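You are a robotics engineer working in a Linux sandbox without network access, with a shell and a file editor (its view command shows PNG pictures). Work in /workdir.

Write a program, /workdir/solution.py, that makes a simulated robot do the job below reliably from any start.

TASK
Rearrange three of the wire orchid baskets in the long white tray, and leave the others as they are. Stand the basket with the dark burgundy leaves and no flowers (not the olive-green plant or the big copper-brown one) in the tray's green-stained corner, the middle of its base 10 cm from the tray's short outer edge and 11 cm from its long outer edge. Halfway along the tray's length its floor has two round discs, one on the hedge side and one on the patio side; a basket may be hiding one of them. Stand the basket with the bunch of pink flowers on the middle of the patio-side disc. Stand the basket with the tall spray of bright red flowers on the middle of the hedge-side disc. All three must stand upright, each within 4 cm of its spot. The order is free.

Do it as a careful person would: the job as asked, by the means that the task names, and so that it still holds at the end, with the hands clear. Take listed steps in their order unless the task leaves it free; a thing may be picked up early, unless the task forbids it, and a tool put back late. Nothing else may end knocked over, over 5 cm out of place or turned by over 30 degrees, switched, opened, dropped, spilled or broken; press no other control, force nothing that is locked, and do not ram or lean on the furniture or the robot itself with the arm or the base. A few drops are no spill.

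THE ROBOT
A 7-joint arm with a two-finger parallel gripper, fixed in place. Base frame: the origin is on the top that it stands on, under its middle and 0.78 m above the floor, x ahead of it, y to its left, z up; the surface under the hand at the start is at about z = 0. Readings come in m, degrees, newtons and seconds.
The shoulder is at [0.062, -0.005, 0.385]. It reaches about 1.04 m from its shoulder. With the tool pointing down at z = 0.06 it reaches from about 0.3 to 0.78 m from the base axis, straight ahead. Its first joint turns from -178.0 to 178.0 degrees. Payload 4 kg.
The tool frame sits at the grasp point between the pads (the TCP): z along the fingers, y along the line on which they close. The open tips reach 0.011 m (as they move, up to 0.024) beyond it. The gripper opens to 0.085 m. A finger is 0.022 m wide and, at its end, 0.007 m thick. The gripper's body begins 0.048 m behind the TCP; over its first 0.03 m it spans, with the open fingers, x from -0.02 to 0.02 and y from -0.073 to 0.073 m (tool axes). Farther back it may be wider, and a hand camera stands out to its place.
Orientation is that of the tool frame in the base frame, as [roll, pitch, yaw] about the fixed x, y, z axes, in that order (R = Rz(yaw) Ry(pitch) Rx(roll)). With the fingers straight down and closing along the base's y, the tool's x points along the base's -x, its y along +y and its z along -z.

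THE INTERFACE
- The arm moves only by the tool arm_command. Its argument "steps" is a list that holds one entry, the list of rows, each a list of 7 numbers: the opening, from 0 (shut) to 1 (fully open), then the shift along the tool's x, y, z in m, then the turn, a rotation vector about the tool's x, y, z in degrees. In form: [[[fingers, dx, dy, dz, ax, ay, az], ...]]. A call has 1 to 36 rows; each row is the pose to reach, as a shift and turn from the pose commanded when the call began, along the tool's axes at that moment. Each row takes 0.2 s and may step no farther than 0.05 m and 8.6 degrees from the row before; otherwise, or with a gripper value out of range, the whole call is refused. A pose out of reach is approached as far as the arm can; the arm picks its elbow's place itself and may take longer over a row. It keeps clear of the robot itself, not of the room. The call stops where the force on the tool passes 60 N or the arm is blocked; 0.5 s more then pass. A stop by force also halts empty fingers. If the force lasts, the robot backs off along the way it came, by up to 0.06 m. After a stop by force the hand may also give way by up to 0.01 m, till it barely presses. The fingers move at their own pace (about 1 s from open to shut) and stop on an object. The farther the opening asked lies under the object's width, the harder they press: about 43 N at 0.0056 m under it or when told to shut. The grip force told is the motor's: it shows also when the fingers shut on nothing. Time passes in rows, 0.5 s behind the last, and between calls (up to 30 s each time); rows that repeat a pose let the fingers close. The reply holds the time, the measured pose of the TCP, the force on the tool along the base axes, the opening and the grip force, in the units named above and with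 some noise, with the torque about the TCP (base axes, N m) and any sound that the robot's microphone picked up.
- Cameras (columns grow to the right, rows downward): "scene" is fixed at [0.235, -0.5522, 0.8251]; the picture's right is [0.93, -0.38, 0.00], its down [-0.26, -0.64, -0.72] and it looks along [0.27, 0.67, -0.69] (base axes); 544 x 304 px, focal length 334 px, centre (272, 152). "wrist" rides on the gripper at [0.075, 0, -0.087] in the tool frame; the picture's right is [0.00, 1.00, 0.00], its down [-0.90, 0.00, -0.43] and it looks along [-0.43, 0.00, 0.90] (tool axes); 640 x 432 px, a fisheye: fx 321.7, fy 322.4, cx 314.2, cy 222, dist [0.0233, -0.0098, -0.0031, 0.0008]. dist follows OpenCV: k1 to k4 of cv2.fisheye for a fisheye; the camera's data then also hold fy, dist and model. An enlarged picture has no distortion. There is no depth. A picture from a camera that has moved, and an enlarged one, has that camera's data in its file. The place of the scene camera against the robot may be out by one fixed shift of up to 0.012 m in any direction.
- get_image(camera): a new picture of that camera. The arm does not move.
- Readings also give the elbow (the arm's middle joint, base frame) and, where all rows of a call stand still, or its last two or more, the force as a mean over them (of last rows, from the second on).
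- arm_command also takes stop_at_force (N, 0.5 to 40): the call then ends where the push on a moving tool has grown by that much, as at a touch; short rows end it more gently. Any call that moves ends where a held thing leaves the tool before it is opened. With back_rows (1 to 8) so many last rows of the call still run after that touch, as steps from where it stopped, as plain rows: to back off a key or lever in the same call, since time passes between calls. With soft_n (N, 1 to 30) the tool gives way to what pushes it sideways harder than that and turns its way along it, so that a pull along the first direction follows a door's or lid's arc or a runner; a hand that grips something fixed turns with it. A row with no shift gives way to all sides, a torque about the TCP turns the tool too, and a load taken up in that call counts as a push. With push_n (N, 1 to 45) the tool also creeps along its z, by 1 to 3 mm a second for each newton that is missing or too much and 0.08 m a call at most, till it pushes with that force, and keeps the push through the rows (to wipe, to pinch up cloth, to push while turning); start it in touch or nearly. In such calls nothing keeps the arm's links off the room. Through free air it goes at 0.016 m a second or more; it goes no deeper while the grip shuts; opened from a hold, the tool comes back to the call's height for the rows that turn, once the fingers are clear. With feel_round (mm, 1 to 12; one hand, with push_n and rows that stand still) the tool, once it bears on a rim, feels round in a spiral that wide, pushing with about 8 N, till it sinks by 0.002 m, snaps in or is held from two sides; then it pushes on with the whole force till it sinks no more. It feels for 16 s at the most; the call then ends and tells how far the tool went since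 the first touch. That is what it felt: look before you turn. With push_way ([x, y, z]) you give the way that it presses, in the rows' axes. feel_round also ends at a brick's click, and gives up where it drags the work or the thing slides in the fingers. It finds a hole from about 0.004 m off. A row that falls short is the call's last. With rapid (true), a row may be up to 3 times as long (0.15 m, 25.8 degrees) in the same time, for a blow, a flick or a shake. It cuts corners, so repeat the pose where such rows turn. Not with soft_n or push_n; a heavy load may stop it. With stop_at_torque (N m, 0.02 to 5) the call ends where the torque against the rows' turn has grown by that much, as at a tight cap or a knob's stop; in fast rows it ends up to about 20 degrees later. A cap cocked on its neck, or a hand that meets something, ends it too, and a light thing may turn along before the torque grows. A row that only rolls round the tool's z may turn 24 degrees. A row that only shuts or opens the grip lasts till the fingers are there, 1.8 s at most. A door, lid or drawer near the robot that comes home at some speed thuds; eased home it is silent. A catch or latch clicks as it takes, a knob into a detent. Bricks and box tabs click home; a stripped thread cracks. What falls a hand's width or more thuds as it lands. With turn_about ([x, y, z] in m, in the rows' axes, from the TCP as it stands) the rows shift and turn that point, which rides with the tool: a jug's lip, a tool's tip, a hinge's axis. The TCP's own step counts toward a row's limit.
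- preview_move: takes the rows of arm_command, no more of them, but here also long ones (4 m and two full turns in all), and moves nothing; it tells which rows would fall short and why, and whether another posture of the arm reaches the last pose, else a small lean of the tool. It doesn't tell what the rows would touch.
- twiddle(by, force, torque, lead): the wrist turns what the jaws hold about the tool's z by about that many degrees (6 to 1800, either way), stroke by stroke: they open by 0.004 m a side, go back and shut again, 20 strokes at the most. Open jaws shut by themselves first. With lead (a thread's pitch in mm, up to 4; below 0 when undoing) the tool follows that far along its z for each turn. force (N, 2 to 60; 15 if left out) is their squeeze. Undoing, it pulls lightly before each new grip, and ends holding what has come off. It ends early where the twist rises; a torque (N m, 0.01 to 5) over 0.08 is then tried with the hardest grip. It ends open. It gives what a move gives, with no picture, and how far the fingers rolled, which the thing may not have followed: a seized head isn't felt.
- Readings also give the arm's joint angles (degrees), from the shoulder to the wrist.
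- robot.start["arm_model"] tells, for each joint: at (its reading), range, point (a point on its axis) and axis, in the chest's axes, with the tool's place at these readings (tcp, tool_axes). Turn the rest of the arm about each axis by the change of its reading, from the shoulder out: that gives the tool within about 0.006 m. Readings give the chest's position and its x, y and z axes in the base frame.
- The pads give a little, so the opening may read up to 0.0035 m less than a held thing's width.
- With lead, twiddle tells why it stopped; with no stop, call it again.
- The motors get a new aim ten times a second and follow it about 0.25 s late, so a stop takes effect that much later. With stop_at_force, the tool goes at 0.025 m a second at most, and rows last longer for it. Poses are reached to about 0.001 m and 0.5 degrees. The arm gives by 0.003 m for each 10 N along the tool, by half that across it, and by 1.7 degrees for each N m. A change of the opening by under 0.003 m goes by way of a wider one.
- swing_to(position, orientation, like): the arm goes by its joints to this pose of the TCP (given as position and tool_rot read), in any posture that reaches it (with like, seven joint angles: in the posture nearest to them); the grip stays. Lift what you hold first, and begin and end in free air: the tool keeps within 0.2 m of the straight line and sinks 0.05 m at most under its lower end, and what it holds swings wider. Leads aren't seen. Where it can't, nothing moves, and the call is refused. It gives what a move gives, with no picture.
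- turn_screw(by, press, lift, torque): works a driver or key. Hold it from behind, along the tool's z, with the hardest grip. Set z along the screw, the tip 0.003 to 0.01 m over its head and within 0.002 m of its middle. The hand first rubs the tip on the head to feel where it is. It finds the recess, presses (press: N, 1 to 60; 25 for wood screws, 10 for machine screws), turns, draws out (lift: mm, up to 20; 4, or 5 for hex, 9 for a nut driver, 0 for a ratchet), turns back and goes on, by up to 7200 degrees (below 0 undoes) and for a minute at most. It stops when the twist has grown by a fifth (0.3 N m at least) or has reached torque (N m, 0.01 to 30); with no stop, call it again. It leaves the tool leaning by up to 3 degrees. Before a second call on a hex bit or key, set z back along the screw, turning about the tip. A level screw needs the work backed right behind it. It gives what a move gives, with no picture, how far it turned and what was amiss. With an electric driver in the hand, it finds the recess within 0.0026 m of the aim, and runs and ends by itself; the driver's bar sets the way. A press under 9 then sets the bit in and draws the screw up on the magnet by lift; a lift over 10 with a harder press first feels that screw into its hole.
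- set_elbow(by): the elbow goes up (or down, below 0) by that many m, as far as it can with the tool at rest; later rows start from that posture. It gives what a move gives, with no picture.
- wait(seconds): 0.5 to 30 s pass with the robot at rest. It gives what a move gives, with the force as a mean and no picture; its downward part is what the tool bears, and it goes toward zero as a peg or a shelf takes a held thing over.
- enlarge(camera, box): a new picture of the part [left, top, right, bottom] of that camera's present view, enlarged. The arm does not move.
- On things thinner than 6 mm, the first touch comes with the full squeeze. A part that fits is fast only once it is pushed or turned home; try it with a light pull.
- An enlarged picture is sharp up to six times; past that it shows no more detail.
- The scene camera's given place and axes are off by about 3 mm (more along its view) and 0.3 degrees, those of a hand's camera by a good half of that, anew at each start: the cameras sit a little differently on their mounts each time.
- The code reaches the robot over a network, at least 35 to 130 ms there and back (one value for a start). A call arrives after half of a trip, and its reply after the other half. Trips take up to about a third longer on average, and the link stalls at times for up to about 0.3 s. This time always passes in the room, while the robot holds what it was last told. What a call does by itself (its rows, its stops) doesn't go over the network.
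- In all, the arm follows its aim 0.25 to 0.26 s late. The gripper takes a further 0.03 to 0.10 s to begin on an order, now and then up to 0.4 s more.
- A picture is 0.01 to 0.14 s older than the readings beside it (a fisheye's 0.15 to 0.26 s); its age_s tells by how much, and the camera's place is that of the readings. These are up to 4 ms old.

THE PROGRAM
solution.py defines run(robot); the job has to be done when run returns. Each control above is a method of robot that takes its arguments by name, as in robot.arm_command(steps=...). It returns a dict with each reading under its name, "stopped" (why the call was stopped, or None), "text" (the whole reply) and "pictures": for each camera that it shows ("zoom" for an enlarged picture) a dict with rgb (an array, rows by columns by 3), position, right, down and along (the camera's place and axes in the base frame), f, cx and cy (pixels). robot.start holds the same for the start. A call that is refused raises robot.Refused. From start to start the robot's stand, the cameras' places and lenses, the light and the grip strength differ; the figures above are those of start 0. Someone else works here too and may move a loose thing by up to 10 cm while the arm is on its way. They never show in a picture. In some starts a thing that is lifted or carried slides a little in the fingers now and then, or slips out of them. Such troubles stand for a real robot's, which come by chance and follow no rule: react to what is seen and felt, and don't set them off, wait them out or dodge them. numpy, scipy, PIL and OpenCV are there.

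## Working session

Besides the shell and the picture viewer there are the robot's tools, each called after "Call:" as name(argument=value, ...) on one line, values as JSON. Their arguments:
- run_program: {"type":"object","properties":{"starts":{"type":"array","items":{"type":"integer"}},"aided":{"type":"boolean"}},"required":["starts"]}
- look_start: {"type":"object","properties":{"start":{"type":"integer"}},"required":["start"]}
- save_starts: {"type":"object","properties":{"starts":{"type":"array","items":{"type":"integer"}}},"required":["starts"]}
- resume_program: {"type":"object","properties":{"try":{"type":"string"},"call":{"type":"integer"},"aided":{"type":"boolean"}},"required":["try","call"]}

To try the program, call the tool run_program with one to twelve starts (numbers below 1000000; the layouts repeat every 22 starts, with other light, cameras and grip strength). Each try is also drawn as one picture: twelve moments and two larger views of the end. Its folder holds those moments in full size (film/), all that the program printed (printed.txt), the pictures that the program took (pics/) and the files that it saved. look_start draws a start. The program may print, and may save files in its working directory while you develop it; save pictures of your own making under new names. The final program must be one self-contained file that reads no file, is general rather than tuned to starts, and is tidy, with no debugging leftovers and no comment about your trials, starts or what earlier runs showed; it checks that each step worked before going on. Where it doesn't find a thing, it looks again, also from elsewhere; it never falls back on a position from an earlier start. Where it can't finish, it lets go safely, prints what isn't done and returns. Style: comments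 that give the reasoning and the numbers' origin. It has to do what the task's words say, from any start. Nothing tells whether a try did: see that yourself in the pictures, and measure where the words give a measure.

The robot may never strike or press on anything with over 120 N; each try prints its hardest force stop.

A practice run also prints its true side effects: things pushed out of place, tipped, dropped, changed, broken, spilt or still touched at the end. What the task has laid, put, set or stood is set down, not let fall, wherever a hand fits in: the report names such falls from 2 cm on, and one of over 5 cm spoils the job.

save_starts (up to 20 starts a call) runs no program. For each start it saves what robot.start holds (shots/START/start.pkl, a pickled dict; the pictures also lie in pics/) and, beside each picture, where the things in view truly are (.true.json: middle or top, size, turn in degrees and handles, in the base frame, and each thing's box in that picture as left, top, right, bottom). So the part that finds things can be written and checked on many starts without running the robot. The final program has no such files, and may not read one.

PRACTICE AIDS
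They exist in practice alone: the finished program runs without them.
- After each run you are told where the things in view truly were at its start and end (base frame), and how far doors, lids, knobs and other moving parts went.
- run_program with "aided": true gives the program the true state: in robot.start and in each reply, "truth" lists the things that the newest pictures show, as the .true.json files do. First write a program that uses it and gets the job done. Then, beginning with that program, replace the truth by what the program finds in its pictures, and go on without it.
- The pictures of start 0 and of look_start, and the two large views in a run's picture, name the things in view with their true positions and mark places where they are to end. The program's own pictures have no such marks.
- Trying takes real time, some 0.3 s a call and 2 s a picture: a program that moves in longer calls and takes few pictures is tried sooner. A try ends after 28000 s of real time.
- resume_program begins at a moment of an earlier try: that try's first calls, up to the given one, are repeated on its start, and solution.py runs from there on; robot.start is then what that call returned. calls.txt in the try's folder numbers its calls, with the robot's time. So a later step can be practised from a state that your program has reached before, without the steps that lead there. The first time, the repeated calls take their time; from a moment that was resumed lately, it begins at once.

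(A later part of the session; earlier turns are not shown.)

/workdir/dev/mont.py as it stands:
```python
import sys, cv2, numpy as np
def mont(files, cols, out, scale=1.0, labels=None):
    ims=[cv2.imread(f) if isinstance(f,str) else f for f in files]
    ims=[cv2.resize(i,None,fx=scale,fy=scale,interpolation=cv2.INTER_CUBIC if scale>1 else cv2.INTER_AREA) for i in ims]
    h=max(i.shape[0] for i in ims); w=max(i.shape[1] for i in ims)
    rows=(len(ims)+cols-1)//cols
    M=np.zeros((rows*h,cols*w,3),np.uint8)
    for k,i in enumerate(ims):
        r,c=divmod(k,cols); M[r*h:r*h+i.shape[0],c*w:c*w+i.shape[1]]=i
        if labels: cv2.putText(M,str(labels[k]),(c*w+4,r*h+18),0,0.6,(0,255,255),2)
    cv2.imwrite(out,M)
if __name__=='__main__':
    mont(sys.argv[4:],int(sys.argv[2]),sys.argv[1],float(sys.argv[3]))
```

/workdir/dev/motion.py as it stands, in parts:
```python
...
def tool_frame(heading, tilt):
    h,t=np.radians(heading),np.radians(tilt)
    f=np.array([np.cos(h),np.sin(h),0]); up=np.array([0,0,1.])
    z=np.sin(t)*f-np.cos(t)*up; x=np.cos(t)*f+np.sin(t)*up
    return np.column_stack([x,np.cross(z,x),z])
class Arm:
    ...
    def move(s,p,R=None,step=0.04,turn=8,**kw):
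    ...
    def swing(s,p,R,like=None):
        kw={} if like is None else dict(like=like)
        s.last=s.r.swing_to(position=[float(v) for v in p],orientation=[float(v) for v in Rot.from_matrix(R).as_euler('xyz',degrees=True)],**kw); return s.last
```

Call:
run_program(starts=[1], aided=true)

```text
start 1: the program ran to its end; ended at 25 s after 20 calls; force stops 0; side effects: none; picture: runs/004_start1/film.png
truly, at the start (base frame, m): burgundy orchid basket middle [0.598, 0.093, 0.143], turned -102.0 degrees; green tray corner top [0.315, -0.18, 0.005], turned -135.0 degrees; red velvet basket middle [0.825, 0.04, 0.134], turned -127.0 degrees; middle back tray disc top [0.713, -0.025, 0.014], turned -135.0 degrees; rose skirt basket middle [0.735, 0.243, 0.134], turned -132.0 degrees; middle front tray disc top [0.598, 0.093, 0.014], turned -135.0 degrees; dalmatian label middle [0.603, 0.122, 0.163], turned to -0.1 degrees (shut -35.0, open 50.0); burgundy orchid middle [0.579, 0.111, 0.103], turned -102.0 degrees; rose skirt label middle [0.729, 0.22, 0.15], turned to -0.0 degrees (shut -35.0, open 50.0); plant tray middle [0.666, 0.05, 0.028], turned -135.0 degrees
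truly, at the end (base frame, m): burgundy orchid basket middle [0.598, 0.093, 0.143], turned -102.0 degrees; green tray corner top [0.315, -0.18, 0.005], turned -135.0 degrees; red velvet basket middle [0.825, 0.04, 0.134], turned -127.0 degrees; middle back tray disc top [0.713, -0.025, 0.014], turned -135.0 degrees; rose skirt basket middle [0.735, 0.243, 0.134], turned -132.0 degrees; middle front tray disc top [0.598, 0.093, 0.014], turned -135.0 degrees; long orchid leaf middle [0.262, -0.391, 0.253], turned to -0.0 degrees (shut -60.0, open 70.0); dalmatian label middle [0.603, 0.122, 0.163], turned to -0.1 degrees (shut -35.0, open 50.0); long orchid leaf middle [0.246, -0.394, 0.219], turned to -0.0 degrees (shut -60.0, open 70.0); lava crumb middle [0.438, -0.203, 0.007], turned -135.0 degrees; lava crumb middle [0.372, -0.224, 0.008], turned 75.0 degrees; long orchid leaf middle [0.183, -0.379, 0.269], turned to -0.0 degrees (shut -60.0, open 70.0); lava crumb middle [0.404, -0.227, 0.007], turned 5.0 degrees; lava crumb middle [0.439, -0.224, 0.007], turned -65.0 degrees; long orchid leaf middle [0.215, -0.397, 0.223], turned to 0.0 degrees (shut -60.0, open 70.0); long orchid leaf middle [0.197, -0.409, 0.22], turned to 0.0 degrees (shut -60.0, open 70.0)
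truly, parts that move: dalmatian label turns from -35 (shut) to 50 (open) degrees: -0.1 at the start, -0.1 to -0.1 on the way, -0.1 at the end; rose skirt label turns from -35 (shut) to 50 (open) degrees: -0 at the start, -0 to -0 on the way, -0 at the end; red velvet label turns from -35 (shut) to 50 (open) degrees: -0.1 at the start, -0.1 to -0.1 on the way, -0.1 at the end; golden fan label turns from -35 (shut) to 50 (open) degrees: -0 at the start, -0 to -0 on the way, -0 at the end; long orchid leaf turns from -60 (shut) to 70 (open) degrees: -0 at the start, -0 to -0 on the way, -0 at the end; long orchid leaf turns from -60 (shut) to 70 (open) degrees: -0 at the start, -0 to -0 on the way, -0 at the end; long orchid leaf turns from -60 (shut) to 70 (open) degrees: -0 at the start, -0 to -0 on the way, -0 at the end; long orchid leaf turns from -60 (shut) to 70 (open) degrees: 0 at the start, 0 to 0 on the way, 0 at the end
clock: 8.3
position: [0.4501, 0.0497, 0.4504]
tool_rot: [-179.9, -45.1, 9.9]
ft_force: [0.2, 0.1, -0.1]
moment: [0.0, 0.06, -0.02]
width: 0.0853
gripper_force: 0.1
joint angles: [-9.7, -16.1, -9.3, 128.3, -23.2, 24.5, 27.1]
elbow: [-0.0574, 0.0116, 0.7879]
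chest position: [0.0, 0.0001, 0.3849]
chest axes: [[1.0, 0.0, 0.0], [0.0, 1.0, 0.0], [0.0, 0.0, 1.0]]
taken
1.76 times; it has an f, cx and cy of its own
{'position': array([0.4416, 0.0479, 0.5653]), 'right': array([ 1.713e-01, -9.852e-01, -6.000e-04]), 'down': array([-0.9279, -0.1611, -0.3363]), 'along': array([ 0.3312,  0.0581, -0.9418]), 'f': 566.4, 'cx': 306.0, 'cy': 332.8, 'age_s': 0.164, 'rgb': (640, 640, 3)}
clock: 12.5
position: [0.4606, 0.0424, 0.3945]
tool_rot: [-178.6, -54.2, 14.4]
ft_force: [-0.3, 1.2, 0.6]
moment: [-0.01, 0.0, -0.01]
width: 0.0853
gripper_force: 0.1
joint angles: [60.1, -18.6, 55.0, 145.1, -9.9, -7.3, 26.7]
elbow: [0.0012, -0.1168, 0.7859]
out of reach, approached as far as the arm can: row 2 (row 2: joint 4 at its end (1 is at the shoulder); short by 0.02 m and 4.0 degrees)
joints allow a turn about the tool's z of: [270.0, -230.0]
chest position: [0.0, 0.0001, 0.3849]
chest axes: [[1.0, 0.0, 0.0], [0.0, 1.0, 0.0], [0.0, 0.0, 1.0]]
clock: 18.5
position: [0.4817, 0.03, 0.4496]
tool_rot: [-179.8, -69.6, 25.0]
ft_force: [0.5, 0.0, -0.5]
moment: [-0.02, 0.01, 0.01]
width: 0.0853
gripper_force: 0.0
joint angles: [-22.2, -1.4, 8.5, 143.4, 75.8, -53.1, -39.6]
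elbow: [0.0475, -0.0008, 0.8061]
joints allow a turn about the tool's z of: [130.0, -210.0]
chest position: [0.0, 0.0001, 0.3849]
chest axes: [[1.0, 0.0, 0.0], [0.0, 1.0, 0.0], [0.0, 0.0, 1.0]]
clock: 22.1
position: [0.6999, 0.0995, 0.4516]
tool_rot: [179.9, -30.1, 10.0]
ft_force: [-0.1, 0.5, -0.9]
moment: [-0.01, 0.03, -0.01]
width: 0.0853
gripper_force: 0.0
joint angles: [25.9, 26.7, 29.0, 73.6, 160.0, -53.5, -165.2]
elbow: [0.2367, 0.0796, 0.76]
joints allow a turn about the tool's z of: [30.0, -350.0]
chest position: [0.0, 0.0001, 0.3849]
chest axes: [[1.0, 0.0001, 0.0], [-0.0001, 1.0, 0.0], [0.0, 0.0, 1.0]]
clock: 25.0
position: [0.3996, -0.098, 0.3489]
tool_rot: [179.7, -25.4, 45.0]
ft_force: [-0.4, 0.7, -0.1]
moment: [0.04, -0.01, 0.02]
width: 0.0853
gripper_force: 0.1
joint angles: [-4.6, 6.9, 37.4, 118.0, 145.3, -59.7, -74.6]
elbow: [0.1142, -0.0106, 0.8038]
joints allow a turn about the tool's z of: [100.0, -250.0]
chest position: [0.0, 0.0001, 0.3849]
chest axes: [[1.0, 0.0, 0.0], [0.0, 1.0, 0.0], [0.0, 0.0, 1.0]]
```

```bash
cd /workdir && ls runs/004_start1 runs/004_start1/pics; head -40 runs/004_start1/printed.txt; cat runs/004_start1/calls.txt | cut -c1-200
```

```text
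runs/004_start1:
calls.txt
film
film.png
pics
printed.txt
solution.py

runs/004_start1/pics:
000_scene.json
000_scene.png
000_wrist.json
000_wrist.png
001_zoom.json
001_zoom.png
002_zoom.json
002_zoom.png
003_zoom.json
003_zoom.png
004_zoom.json
004_zoom.png
008_wrist.json
008_wrist.png
009_scene.json
009_scene.png
010_zoom.json
010_zoom.png
012_wrist.json
012_wrist.png
013_scene.json
013_scene.png
014_zoom.json
014_zoom.png
018_wrist.json
018_wrist.png
019_zoom.json
019_zoom.png
022_wrist.json
022_wrist.png
023_zoom.json
023_zoom.png
1.36 times; it has an f, cx and cy of its own
{'position': array([0.1767, 0.4857, 0.8776]), 'right': array([-0.7674, -0.6412,  0.    ]), 'down': array([-0.4605,  0.5512, -0.6958]), 'along': array([ 0.4461, -0.534 , -0.7182]), 'f': 566.8, 'cx': 369.1, 'cy': 97.7, 'age_s': 0.126, 'rgb': (304, 544, 3)}
{'position': array([0.1767, 0.4857, 0.8776]), 'right': array([-0.7674, -0.6412,  0.    ]), 'down': array([-0.4605,  0.5512, -0.6958]), 'along': array([ 0.4461, -0.534 , -0.7182]), 'f': 1154.1, 'cx': 360.4, 'cy': 5.5, 'age_s': 0.116, 'rgb': (304, 544, 3)}
clock: 1.3
position: [0.4504, 0.0994, 0.4505]
tool_rot: [180.0, 0.1, 180.0]
ft_force: [-0.6, 0.1, 0.3]
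moment: [0.02, 0.03, 0.0]
width: 0.0853
gripper_force: 0.0
joint angles: [-24.0, 19.6, -54.4, 82.9, 15.9, 85.4, 150.0]
elbow: [0.179, -0.0621, 0.7825]
joints allow a turn about the tool's z of: [340.0, -60.0]
chest position: [0.0, 0.0001, 0.3849]
chest axes: [[1.0, 0.0, 0.0], [0.0, 1.0, 0.0], [0.0, 0.0, 1.0]] dict_keys([])
clock: 8.3
position: [0.4501, 0.0497, 0.4504]
tool_rot: [-179.9, -45.1, 9.9]
ft_force: [0.2, 0.1, -0.1]
moment: [0.0, 0.06, -0.02]
width: 0.0853
gripper_force: 0.1
joint angles: [-9.7, -16.1, -9.3, 128.3, -23.2, 24.5, 27.1]
elbow: [-0.0574, 0.0116, 0.7879]
chest position: [0.0, 0.0001, 0.3849]
chest axes: [[1.0, 0.0, 0.0], [0.0, 1.0, 0.0], [0.0, 0.0, 1.0]]
taken
1.76 times; it has an f, cx and cy of its own
{'position': array([0.4416, 0.0479, 0.5653]), 'right': array([ 1.713e-01, -9.852e-01, -6.000e-04]), 'down': array([-0.9279, -0.1611, -0.3363]), 'along': array([ 0.3312,  0.0581, -0.9418]), 'f': 566.4, 'cx': 306.0, 'cy': 332.8, 'age_s': 0.164, 'rgb': (640, 640, 3)}
clock: 12.5
position: [0.4606, 0.0424, 0.3945]
tool_rot: [-178.6, -54.2, 14.4]
ft_force: [-0.3, 1.2, 0.6]
moment: [-0.01, 0.0, -0.01]
width: 0.0853
gripper_force: 0.1
joint angles: [60.1, -18.6, 55.0, 145.1, -9.9, -7.3, 26.7]
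elbow: [0.0012, -0.1168, 0.7859]
out of reach, approached as far as the arm can: row 2 (row 2: joint 4 at its end (1 is at the shoulder); short by 0.02 m and 4.0 degrees)
joints allow a turn about the tool's z of: [270.0, -230.0]
1 0.1 s enlarge
2 0.2 s enlarge
3 0.3 s enlarge
4 0.3 s enlarge
5 1.3 s arm_command
6 8.3 s swing_to
7 8.4 s get_image
8 8.5 s get_image
9 8.5 s enlarge
10 12.5 s arm_command
11 12.6 s get_image
12 12.7 s get_image
13 12.8 s enlarge
14 18.5 s arm_command
15 22.1 s arm_command
16 22.1 s get_image
17 22.2 s enlarge
18 25.0 s arm_command
19 25.0 s get_image
20 25.3 s enlarge
```

```bash
cd /workdir && P=runs/004_start1/pics; python3 dev/mont.py dev/a.png 2 1.5 $P/001_zoom.png $P/002_zoom.png $P/003_zoom.png $P/004_zoom.png $P/009_scene.png $P/013_scene.png;  python3 dev/mont.py dev/b.png 2 1.2 $P/010_zoom.png $P/014_zoom.png $P/019_zoom.png $P/023_zoom.png; python3 dev/mont.py dev/c.png 2 1.0 $P/008_wrist.png $P/012_wrist.png $P/018_wrist.png $P/022_wrist.png
```

```text
(no output)
```

View /workdir/dev/a.png

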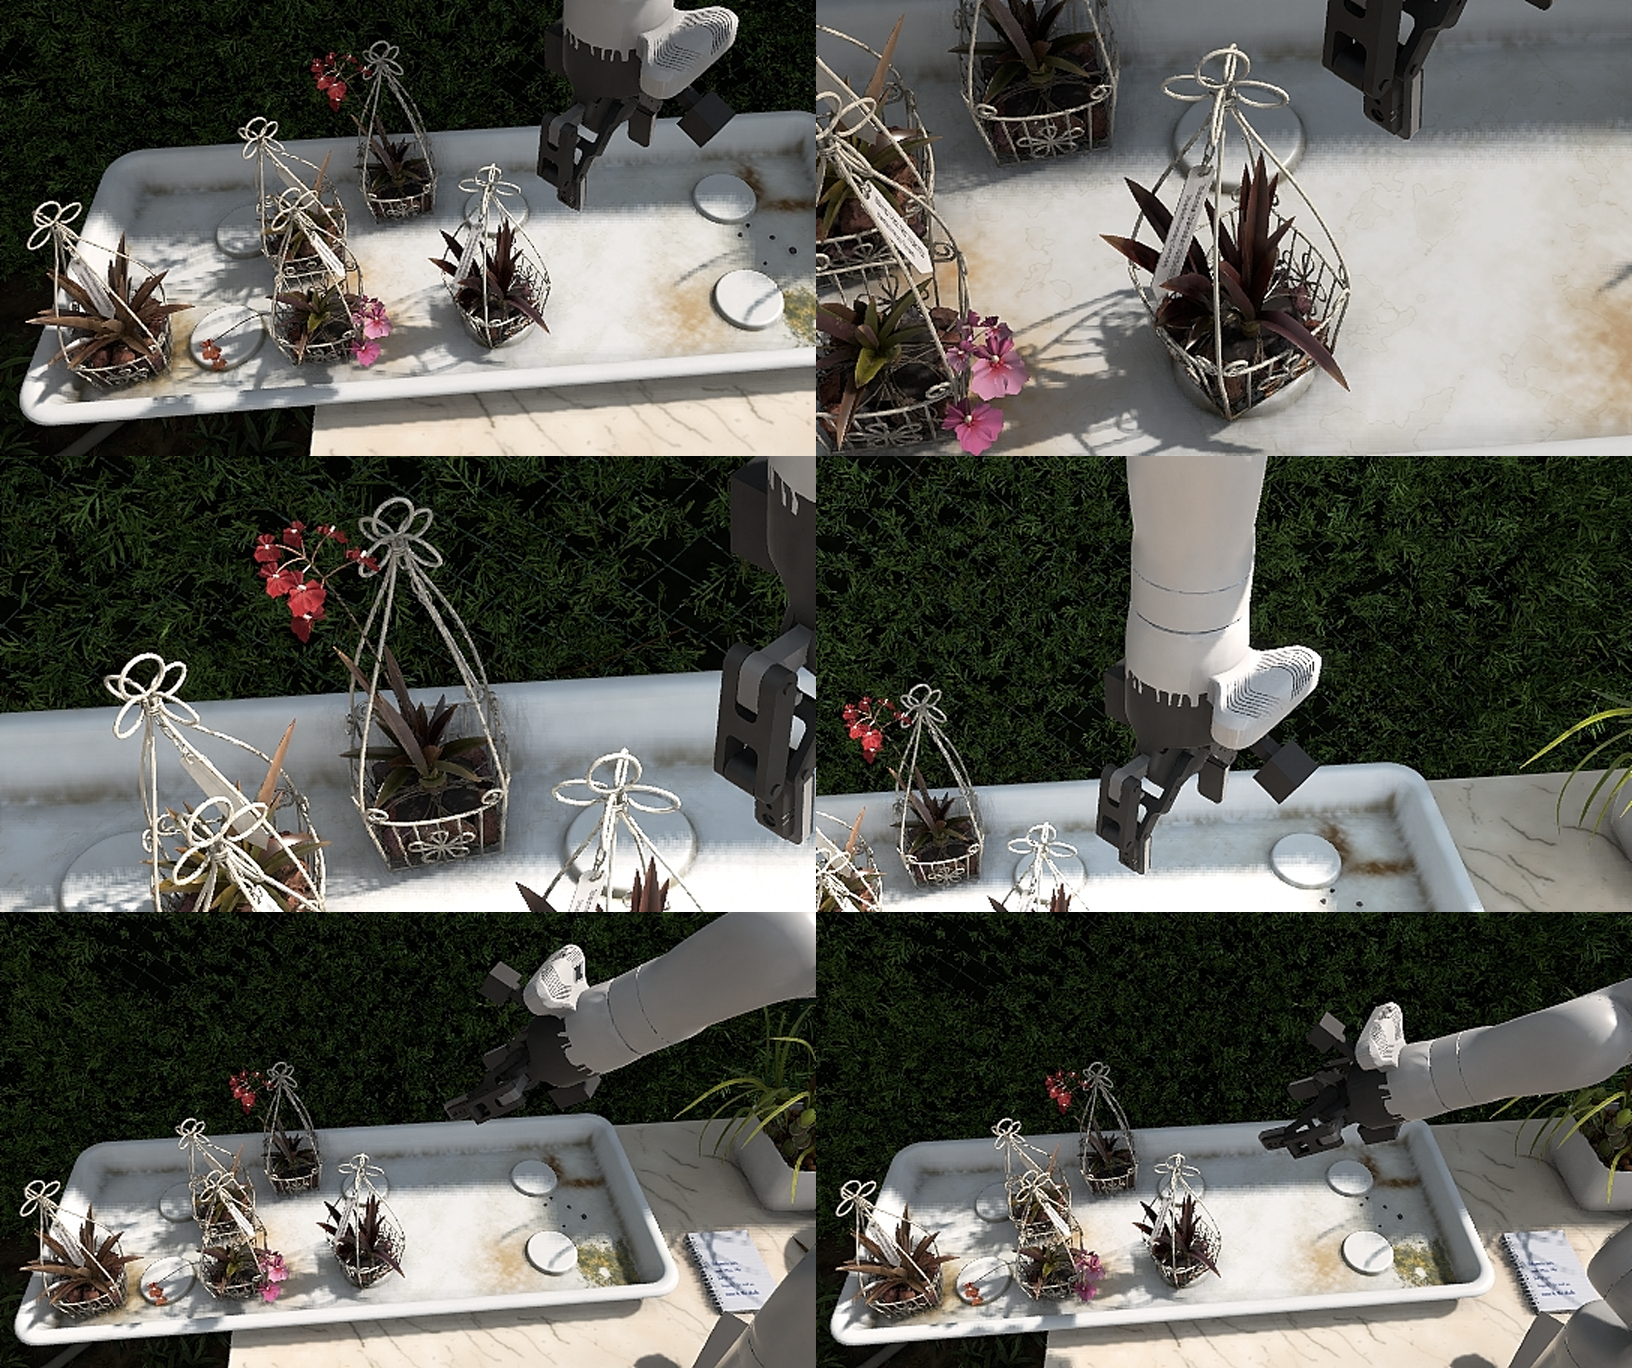

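View /workdir/dev/b.png

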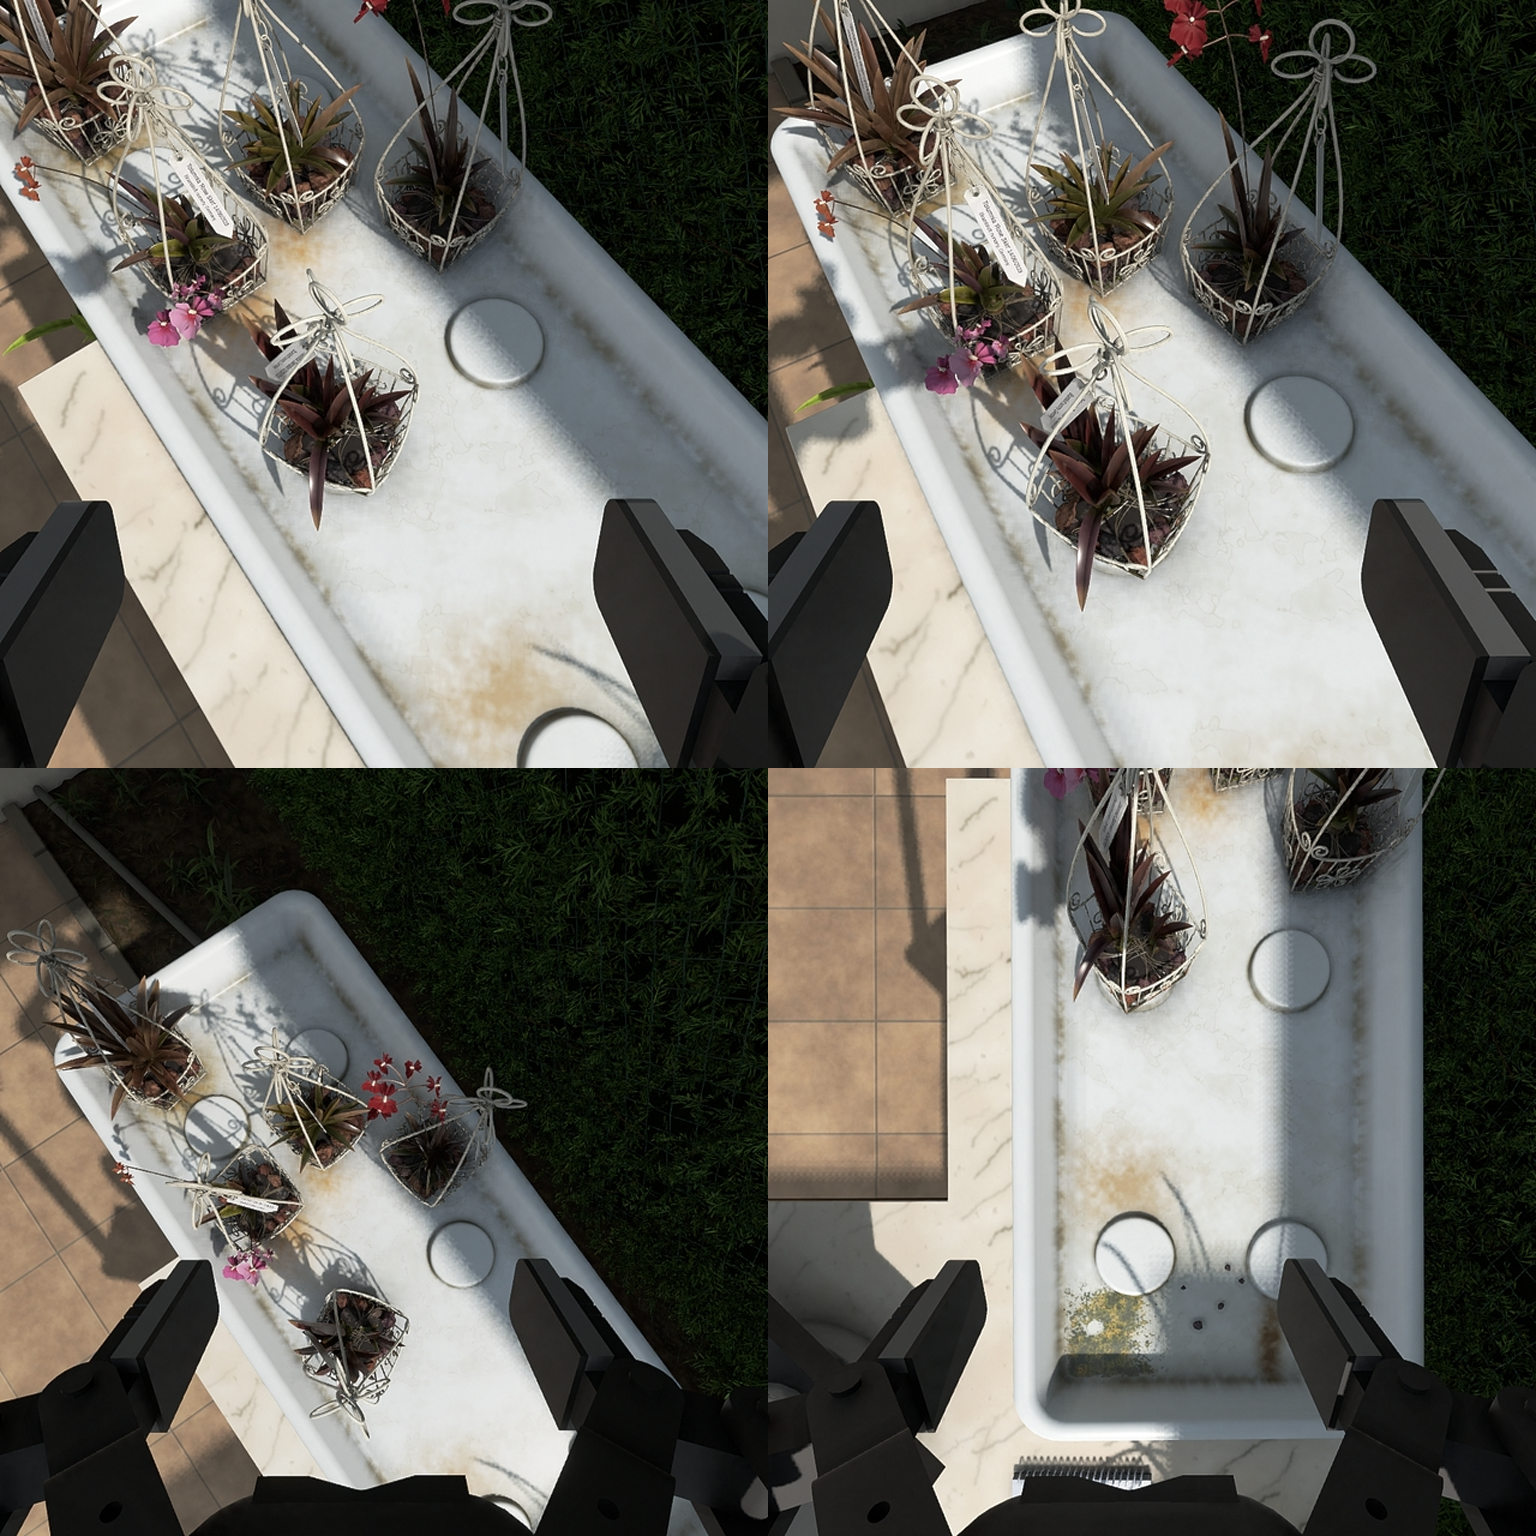

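View /workdir/dev/c.png

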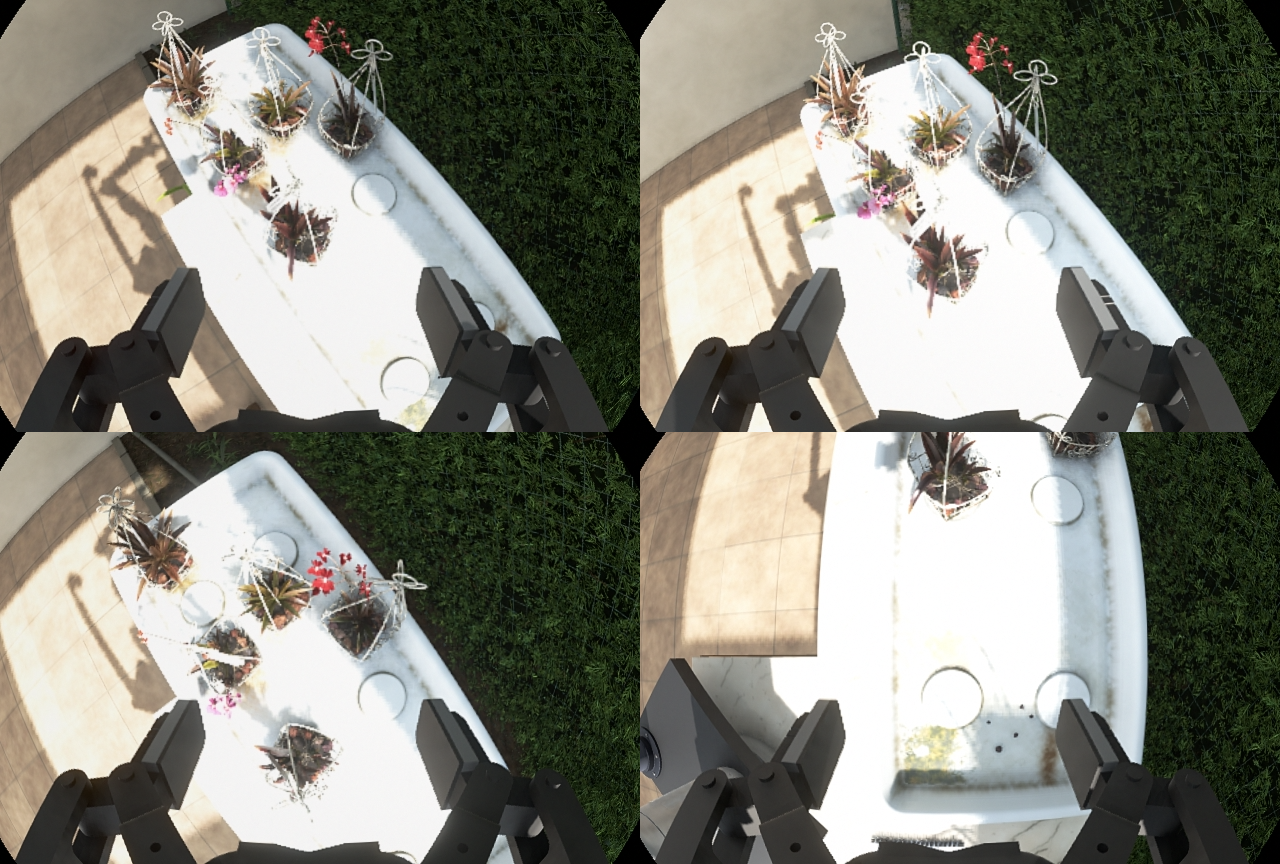

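```bash
cd /workdir && cat >> dev/motion.py <<'E'
def fk(model,q):
    R=np.eye(3); t=np.zeros(3); ax=[];pts=[]
    for a,p,d in zip(np.array(model['axis']),np.array(model['point']),np.radians(np.array(q)-model['at'])):
        a=a/np.linalg.norm(a)
        ax.append(R@a); pts.append(R@p+t)
        Q=Rot.from_rotvec(a*d).as_matrix(); t=t+R@(p-Q@p); R=R@Q
    return R@np.array(model['tcp'])+t+[0,0,0.385], R@np.array(model['tool_axes']).T, np.array(ax), np.array(pts)+[0,0,0.385]
def ik(model,p,R,q0=None):
    from scipy.optimize import least_squares
    lo,hi=np.array(model['range']).T
    if q0 is None: q0=[np.degrees(np.arctan2(p[1],p[0])),20,0,90,0,45,0]
    def f(q):
        pp,RR,_,_=fk(model,q)
        return np.r_[(pp-p)*1000,Rot.from_matrix(RR.T@R).as_rotvec(degrees=True)*5,q[2]*0.003,q[4]*0.003]
    s=least_squares(f,q0,bounds=(lo+3,hi-3))
    return s.x,np.linalg.norm(s.fun[:6])
CAM=np.array([0.075,0,-0.087])
def project(pic,P):
    d=np.array(P)-pic['position']; x,y,z=d@pic['right'],d@pic['down'],d@pic['along']
    if 'dist' in pic:
        r=np.hypot(x,y); th=np.arctan2(r,z); k=pic['dist']; td=th*(1+k[0]*th**2+k[1]*th**4+k[2]*th**6+k[3]*th**8)
        return np.stack([pic['cx']+pic['f']*td*x/r,pic['cy']+pic['fy']*td*y/r],-1)
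    return np.stack([pic['cx']+pic['f']*x/z,pic['cy']+pic['f']*y/z],-1)
def zoom_at(robot,a,P,half):
    R=a.R; pic=dict(position=a.p+R@CAM,right=R[:,1],down=R@np.array([-.9027,0,-.4304]),along=R@np.array([-.4304,0,.9027]),f=321.7,fy=322.4,cx=314.2,cy=222,dist=[0.0233,-0.0098,-0.0031,0.0008])
    u,v=project(pic,P)
    u=np.clip(u,half,640-half); v=np.clip(v,half,432-half)
    return robot.enlarge(camera='wrist',box=[int(u-half),int(v-half),int(u+half),int(v+half)])
E
cat dev/motion.py > solution.py; cat >> solution.py <<'E'
def run(robot):
    a=Arm(robot); M=robot.start['arm_model']
    a.move([0.45,0.1,0.45])
    K=np.array([0.598,0.093,0.237])
    for hd,tilt,back,up in [(10,45,0.07,0.0),(-12,80,0.10,0.0),(-55,85,0.10,0.0),(-100,70,0.10,0.0),(10,10,0.10,0.0),(33,75,0.10,0.0),(78,60,0.10,0.0)]:
        R=tool_frame(hd,tilt); p=K-R[:,2]*back+[0,0,up]
        q,e=ik(M,p+[0,0,0.15],R); q2,e2=ik(M,p,R,q); print(hd,tilt,q.round(),e,q2.round(),e2)
        if e>3 or e2>3: continue
        try: r=a.swing(p+[0,0,0.15],R,like=[float(v) for v in q])
        except robot.Refused as ex: print(ex); continue
        r=a.move(p,R); print(r['position'],r['tool_rot'],r['joint angles'],r['stopped'])
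        zoom_at(robot,a,K,60)
        zoom_at(robot,a,K-[0,0,0.08],170)
        a.move(p+[0,0,0.15],R)
E
```

```text
(no output)
```

Call:
run_program(starts=[1], aided=true)

```text
start 1: the program ran to its end; ended at 49 s after 21 calls; force stops 0; side effects: none; picture: runs/005_start1/film.png
truly, at the start (base frame, m): burgundy orchid basket middle [0.598, 0.093, 0.143], turned -102.0 degrees; green tray corner top [0.315, -0.18, 0.005], turned -135.0 degrees; red velvet basket middle [0.825, 0.04, 0.134], turned -127.0 degrees; middle back tray disc top [0.713, -0.025, 0.014], turned -135.0 degrees; rose skirt basket middle [0.735, 0.243, 0.134], turned -132.0 degrees; middle front tray disc top [0.598, 0.093, 0.014], turned -135.0 degrees; dalmatian label middle [0.603, 0.122, 0.163], turned to -0.1 degrees (shut -35.0, open 50.0); burgundy orchid middle [0.579, 0.111, 0.103], turned -102.0 degrees; rose skirt label middle [0.729, 0.22, 0.15], turned to -0.0 degrees (shut -35.0, open 50.0); plant tray middle [0.666, 0.05, 0.028], turned -135.0 degrees
truly, at the end (base frame, m): burgundy orchid basket middle [0.598, 0.093, 0.143], turned -102.0 degrees; green tray corner top [0.315, -0.18, 0.005], turned -135.0 degrees; red velvet basket middle [0.825, 0.04, 0.134], turned -127.0 degrees; middle back tray disc top [0.713, -0.025, 0.014], turned -135.0 degrees; rose skirt basket middle [0.735, 0.243, 0.134], turned -132.0 degrees; middle front tray disc top [0.598, 0.093, 0.014], turned -135.0 degrees; dalmatian label middle [0.603, 0.122, 0.163], turned to -0.1 degrees (shut -35.0, open 50.0); red velvet label middle [0.83, 0.007, 0.15], turned to -0.1 degrees (shut -35.0, open 50.0); rose skirt label middle [0.729, 0.22, 0.15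], turned to -0.0 degrees (shut -35.0, open 50.0); burgundy orchid middle [0.579, 0.111, 0.103], turned -102.0 degrees; golden fan label middle [0.832, 0.181, 0.15], turned to -0.0 degrees (shut -35.0, open 50.0); plant tray middle [0.666, 0.05, 0.028], turned -135.0 degrees
truly, parts that move: dalmatian label turns from -35 (shut) to 50 (open) degrees: -0.1 at the start, -0.1 to -0.1 on the way, -0.1 at the end; rose skirt label turns from -35 (shut) to 50 (open) degrees: -0 at the start, -0 to -0 on the way, -0 at the end; red velvet label turns from -35 (shut) to 50 (open) degrees: -0.1 at the start, -0.1 to -0.1 on the way, -0.1 at the end; golden fan label turns from -35 (shut) to 50 (open) degrees: -0 at the start, -0 to -0 on the way, -0 at the end
10 45 [  9.   0.  -0. 118.  -2.  16.   2.] 2.0652338011218764e-05 [  9.  18.  -1. 134.   1. -18.  -0.] 8.465849559256189e-06
[0.5467, 0.0846, 0.2862] [179.9, -44.9, 10.1] [14.9, 18.0, 6.8, 134.6, 8.4, -17.6, -8.4] None
-12 80 [   6.   45.  -67.  142.  111.  114. -153.] 8.562897717783668 [  19.   63.  -40.  142.  122.  114. -172.] 32.69742093103897
-55 85 [  73.   52.   31.   91.   57.   81. -133.] 0.00010462465570617103 [  77.   72.   38.   88.   45.   69. -139.] 8.729815062708947e-05
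[0.5416, 0.1729, 0.2455] [177.8, -85.4, -52.5] [71.1, 69.4, 28.2, 88.6, 53.1, 75.2, -145.4] None
-100 70 [ 54.  74.  74.  32.   2. 114. -97.] 57.985945600523 [  50.   83.   60.   28.    2.  114. -111.] 40.59255074479617
10 10 [10. 22. -0. 64. -0. 83.  0.] 1.2624478516604682e-07 [10. 26. -0. 87. -0. 57.  0.] 1.576101802944576e-07
[0.581, 0.09, 0.3357] [180.0, -9.9, 9.9] [9.0, 26.2, -0.9, 86.6, 0.5, 57.2, -0.1] None
33 75 [ 133.  -18.  167.  142. -105.   65.  161.] 0.014405266901437355 [ 137.  -40.  172.  137. -103.   64.  172.] 53.879965198895334
78 60 [-42.  38. -24.  79. -45.  82. 113.] 8.054934117371704e-05 [-46.  52. -30.  88. -39.  66. 125.] 8.335420635213536e-05
[0.5795, 0.0085, 0.2874] [180.0, -60.3, 78.0] [-42.7, 50.7, -23.8, 87.9, -43.8, 68.3, 128.3] None
```

```bash
cd /workdir && P=runs/005_start1/pics; ls $P; F=($P/*zoom.png); python3 dev/mont.py dev/a.png 2 1.2 ${F[0]} ${F[2]} ${F[4]} ${F[6]};  python3 dev/mont.py dev/b.png 2 1.2 ${F[1]} ${F[3]} ${F[5]} ${F[7]}; cat ${F[0]%.png}.json
```

```text
000_scene.json
000_scene.png
000_wrist.json
000_wrist.png
005_zoom.json
005_zoom.png
006_zoom.json
006_zoom.png
011_zoom.json
011_zoom.png
012_zoom.json
012_zoom.png
017_zoom.json
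017_zoom.png
018_zoom.json
018_zoom.png
023_zoom.json
023_zoom.png
024_zoom.json
024_zoom.png
{"position": [0.5387, 0.0825, 0.4014], "right": [0.1738, -0.9848, 0.0008], "down": [-0.9279, -0.1641, -0.3347], "along": [0.3297, 0.0574, -0.9423], "f": 1675.5, "cx": 315.7, "cy": 346.8, "age_s": 0.168}
```

View /workdir/dev/a.png

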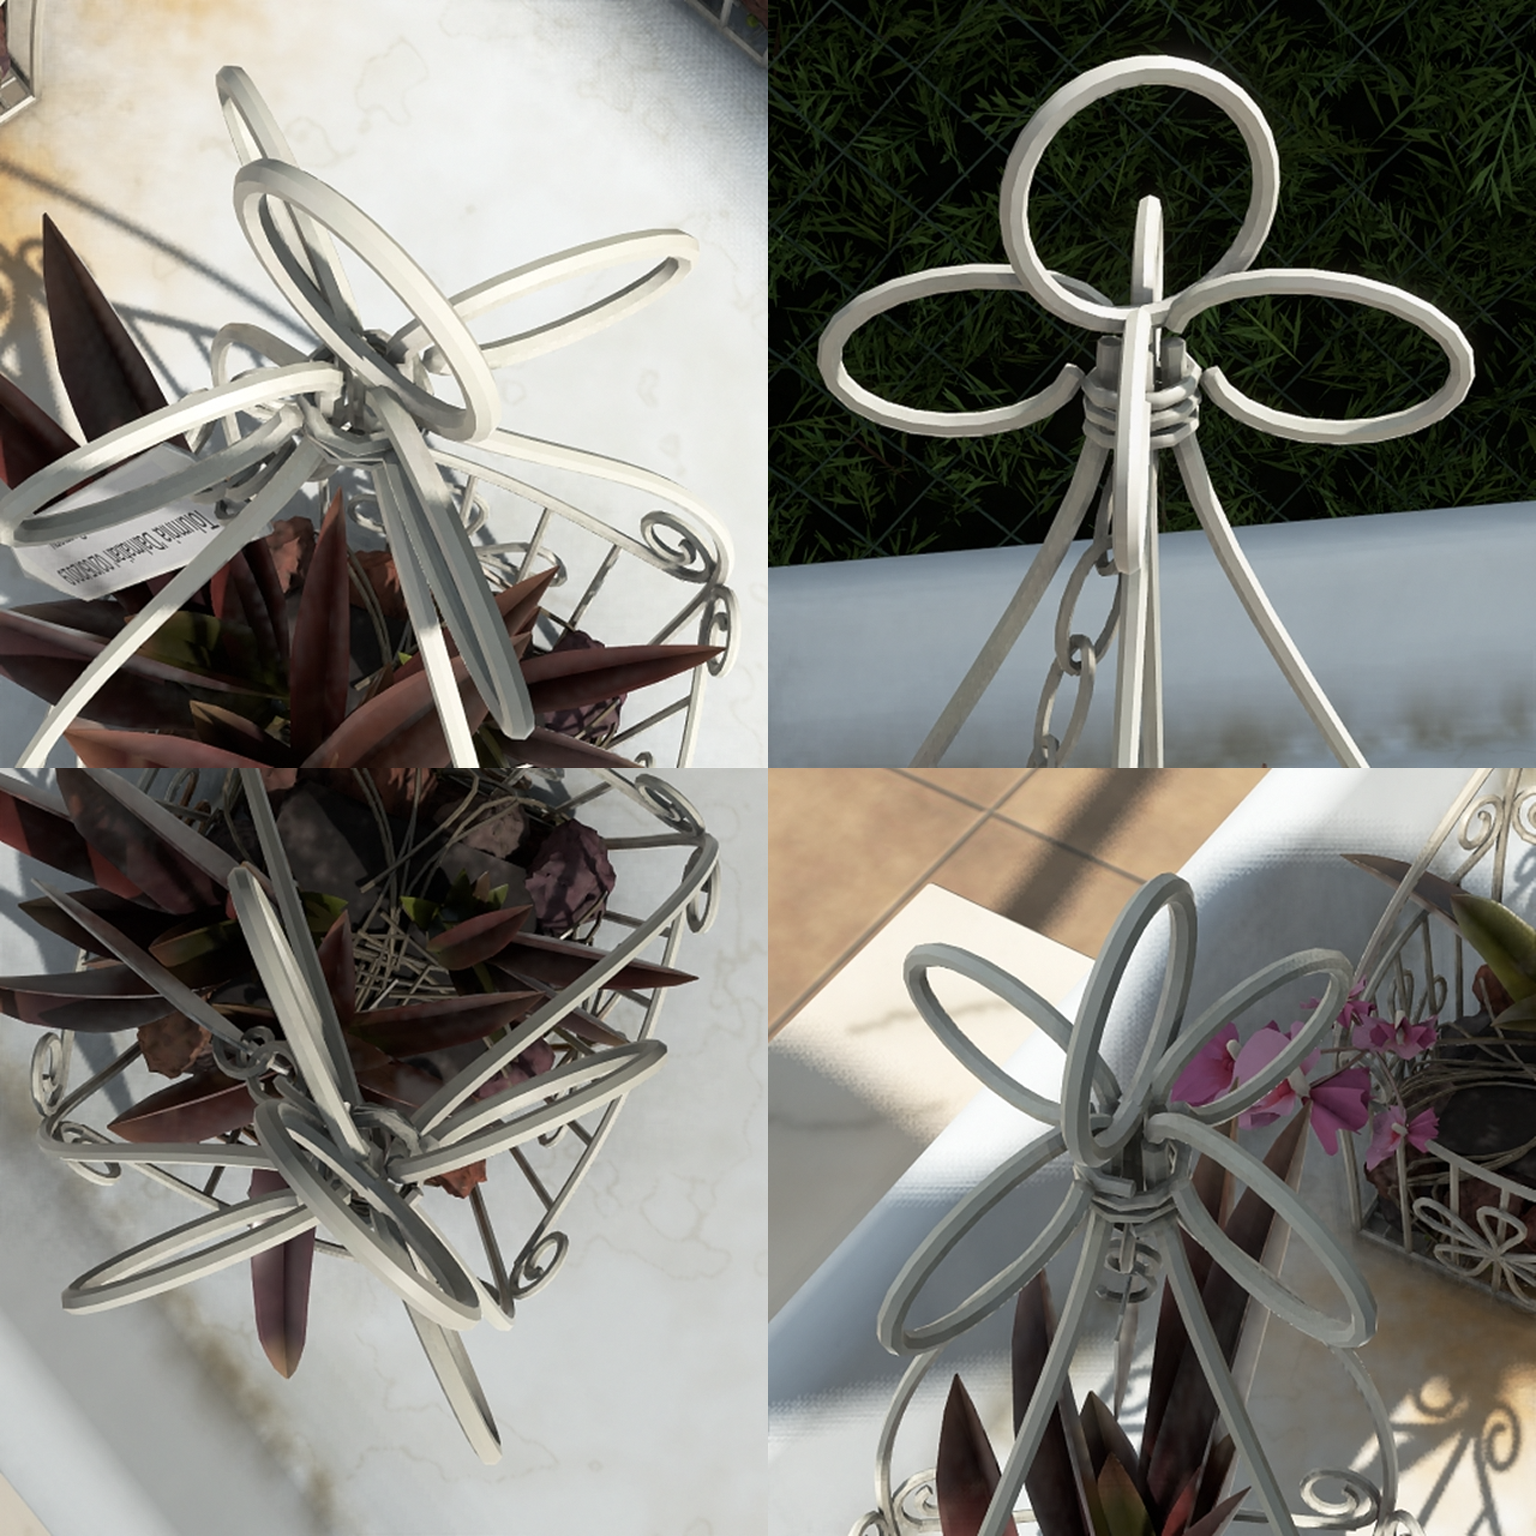

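View /workdir/dev/b.png

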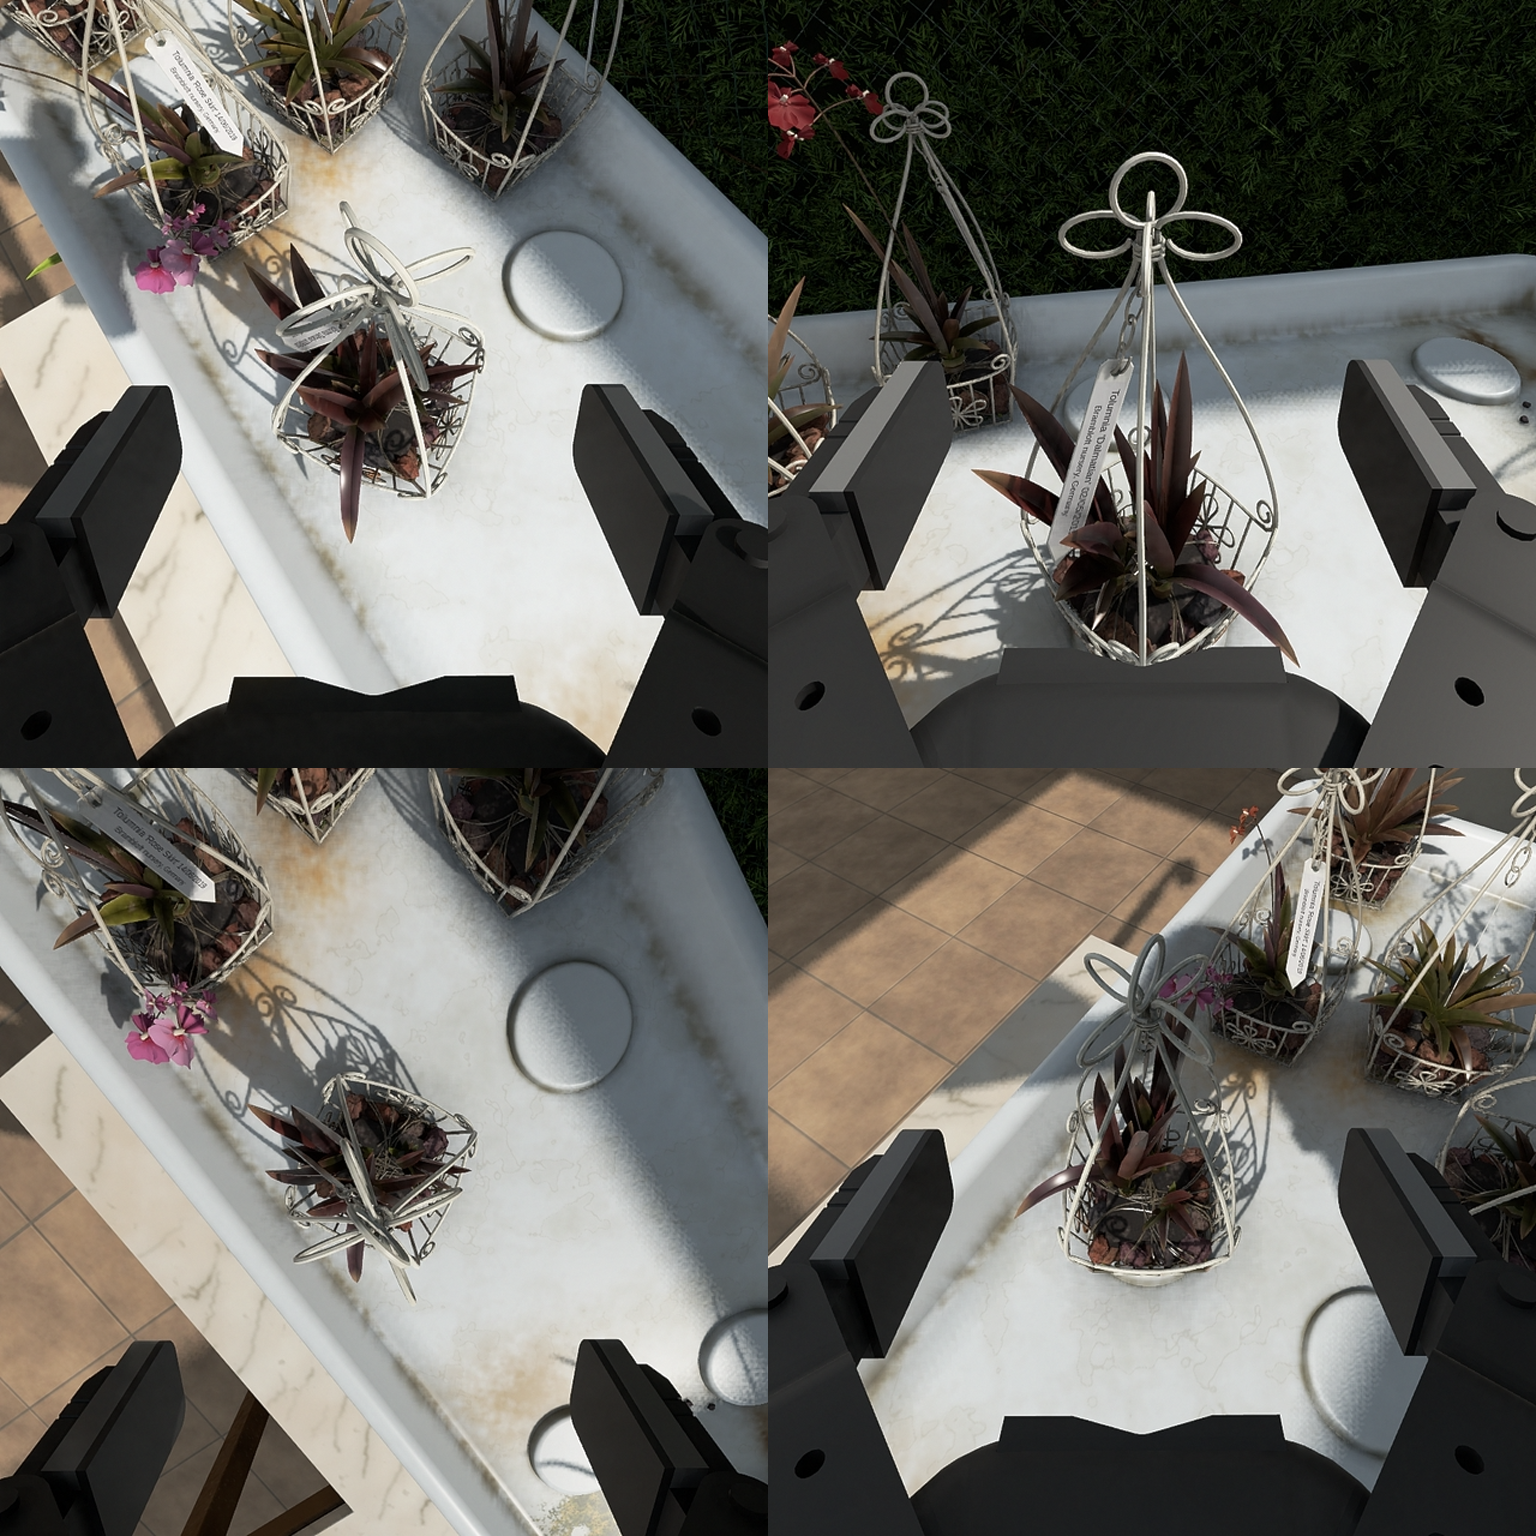

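```bash
cd /workdir && cat >> dev/motion.py <<'E'
def hold(a,g,n=1):
    a.grip=g; a.last=a.r.arm_command(steps=[[[g,0,0,0,0,0,0]]*n]); return a.last
def brief(r): return f"t={r['clock']} p={r['position']} rot={r['tool_rot']} F={r['ft_force']} M={r['moment']} w={r['width']} gf={r['gripper_force']} q={r['joint angles']} st={r['stopped']}"
def truth(robot,name):
    r=robot.get_image(camera='scene')
    T=[t for t in r['truth'] if t['name']==name]
    if not T:
        r=robot.get_image(camera='wrist'); T=[t for t in r['truth'] if t['name']==name]
    return {k:v for k,v in T[0].items() if k in('centre','yaw','tilt','foot_top_z','handles')} if T else None
E
cat dev/motion.py > solution.py; cat >> solution.py <<'E'
def run(robot):
    a=Arm(robot); M=robot.start['arm_model']
    a.move([0.45,0.1,0.45])
    name='burgundy orchid basket'
    first=True
    for dyaw,tilt,dz in [(90,0,0.0),(90,20,0.0),(135,0,0.0),(112,20,0.0),(135,0,0.024)]:
        t=truth(robot,name); print('\nTEST',dyaw,tilt,dz,t)
        K=np.array(t['handles'][0])+[0,0,dz]
        R=tool_frame(t['yaw']+dyaw,tilt); p=K-R[:,2]*0.09
        if first:
            q,e=ik(M,p+[0,0,0.1],R); a.swing(p+[0,0,0.1],R,like=[float(v) for v in q]); first=False
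        a.move(p,R); 
        r=a.move(K,R,step=0.01,stop_at_force=4); print('down',brief(r))
        r=hold(a,0.0); print('shut',brief(r)); 
        r=hold(a,0.0,5); print('shut',brief(r)); print(truth(robot,name))
        zoom_at(robot,a,K,110)
        r=a.move(a.p+[0,0,0.025],R,step=0.01); print('up',brief(r)); print(r['text'][-300:])
        r=hold(a,0.0,5); print('up',brief(r)); r=robot.wait(seconds=1); print('wait',brief(r)); print(truth(robot,name))
        robot.enlarge(camera='scene',box=[170,120,330,270])
        r=a.move(a.p-[0,0,0.028],R,step=0.005,stop_at_force=2); print('set',brief(r))
        r=hold(a,1.0); print('open',brief(r))
        a.move(a.p-R[:,2]*0.09,R,step=0.02)
E
```

```text
(no output)
```

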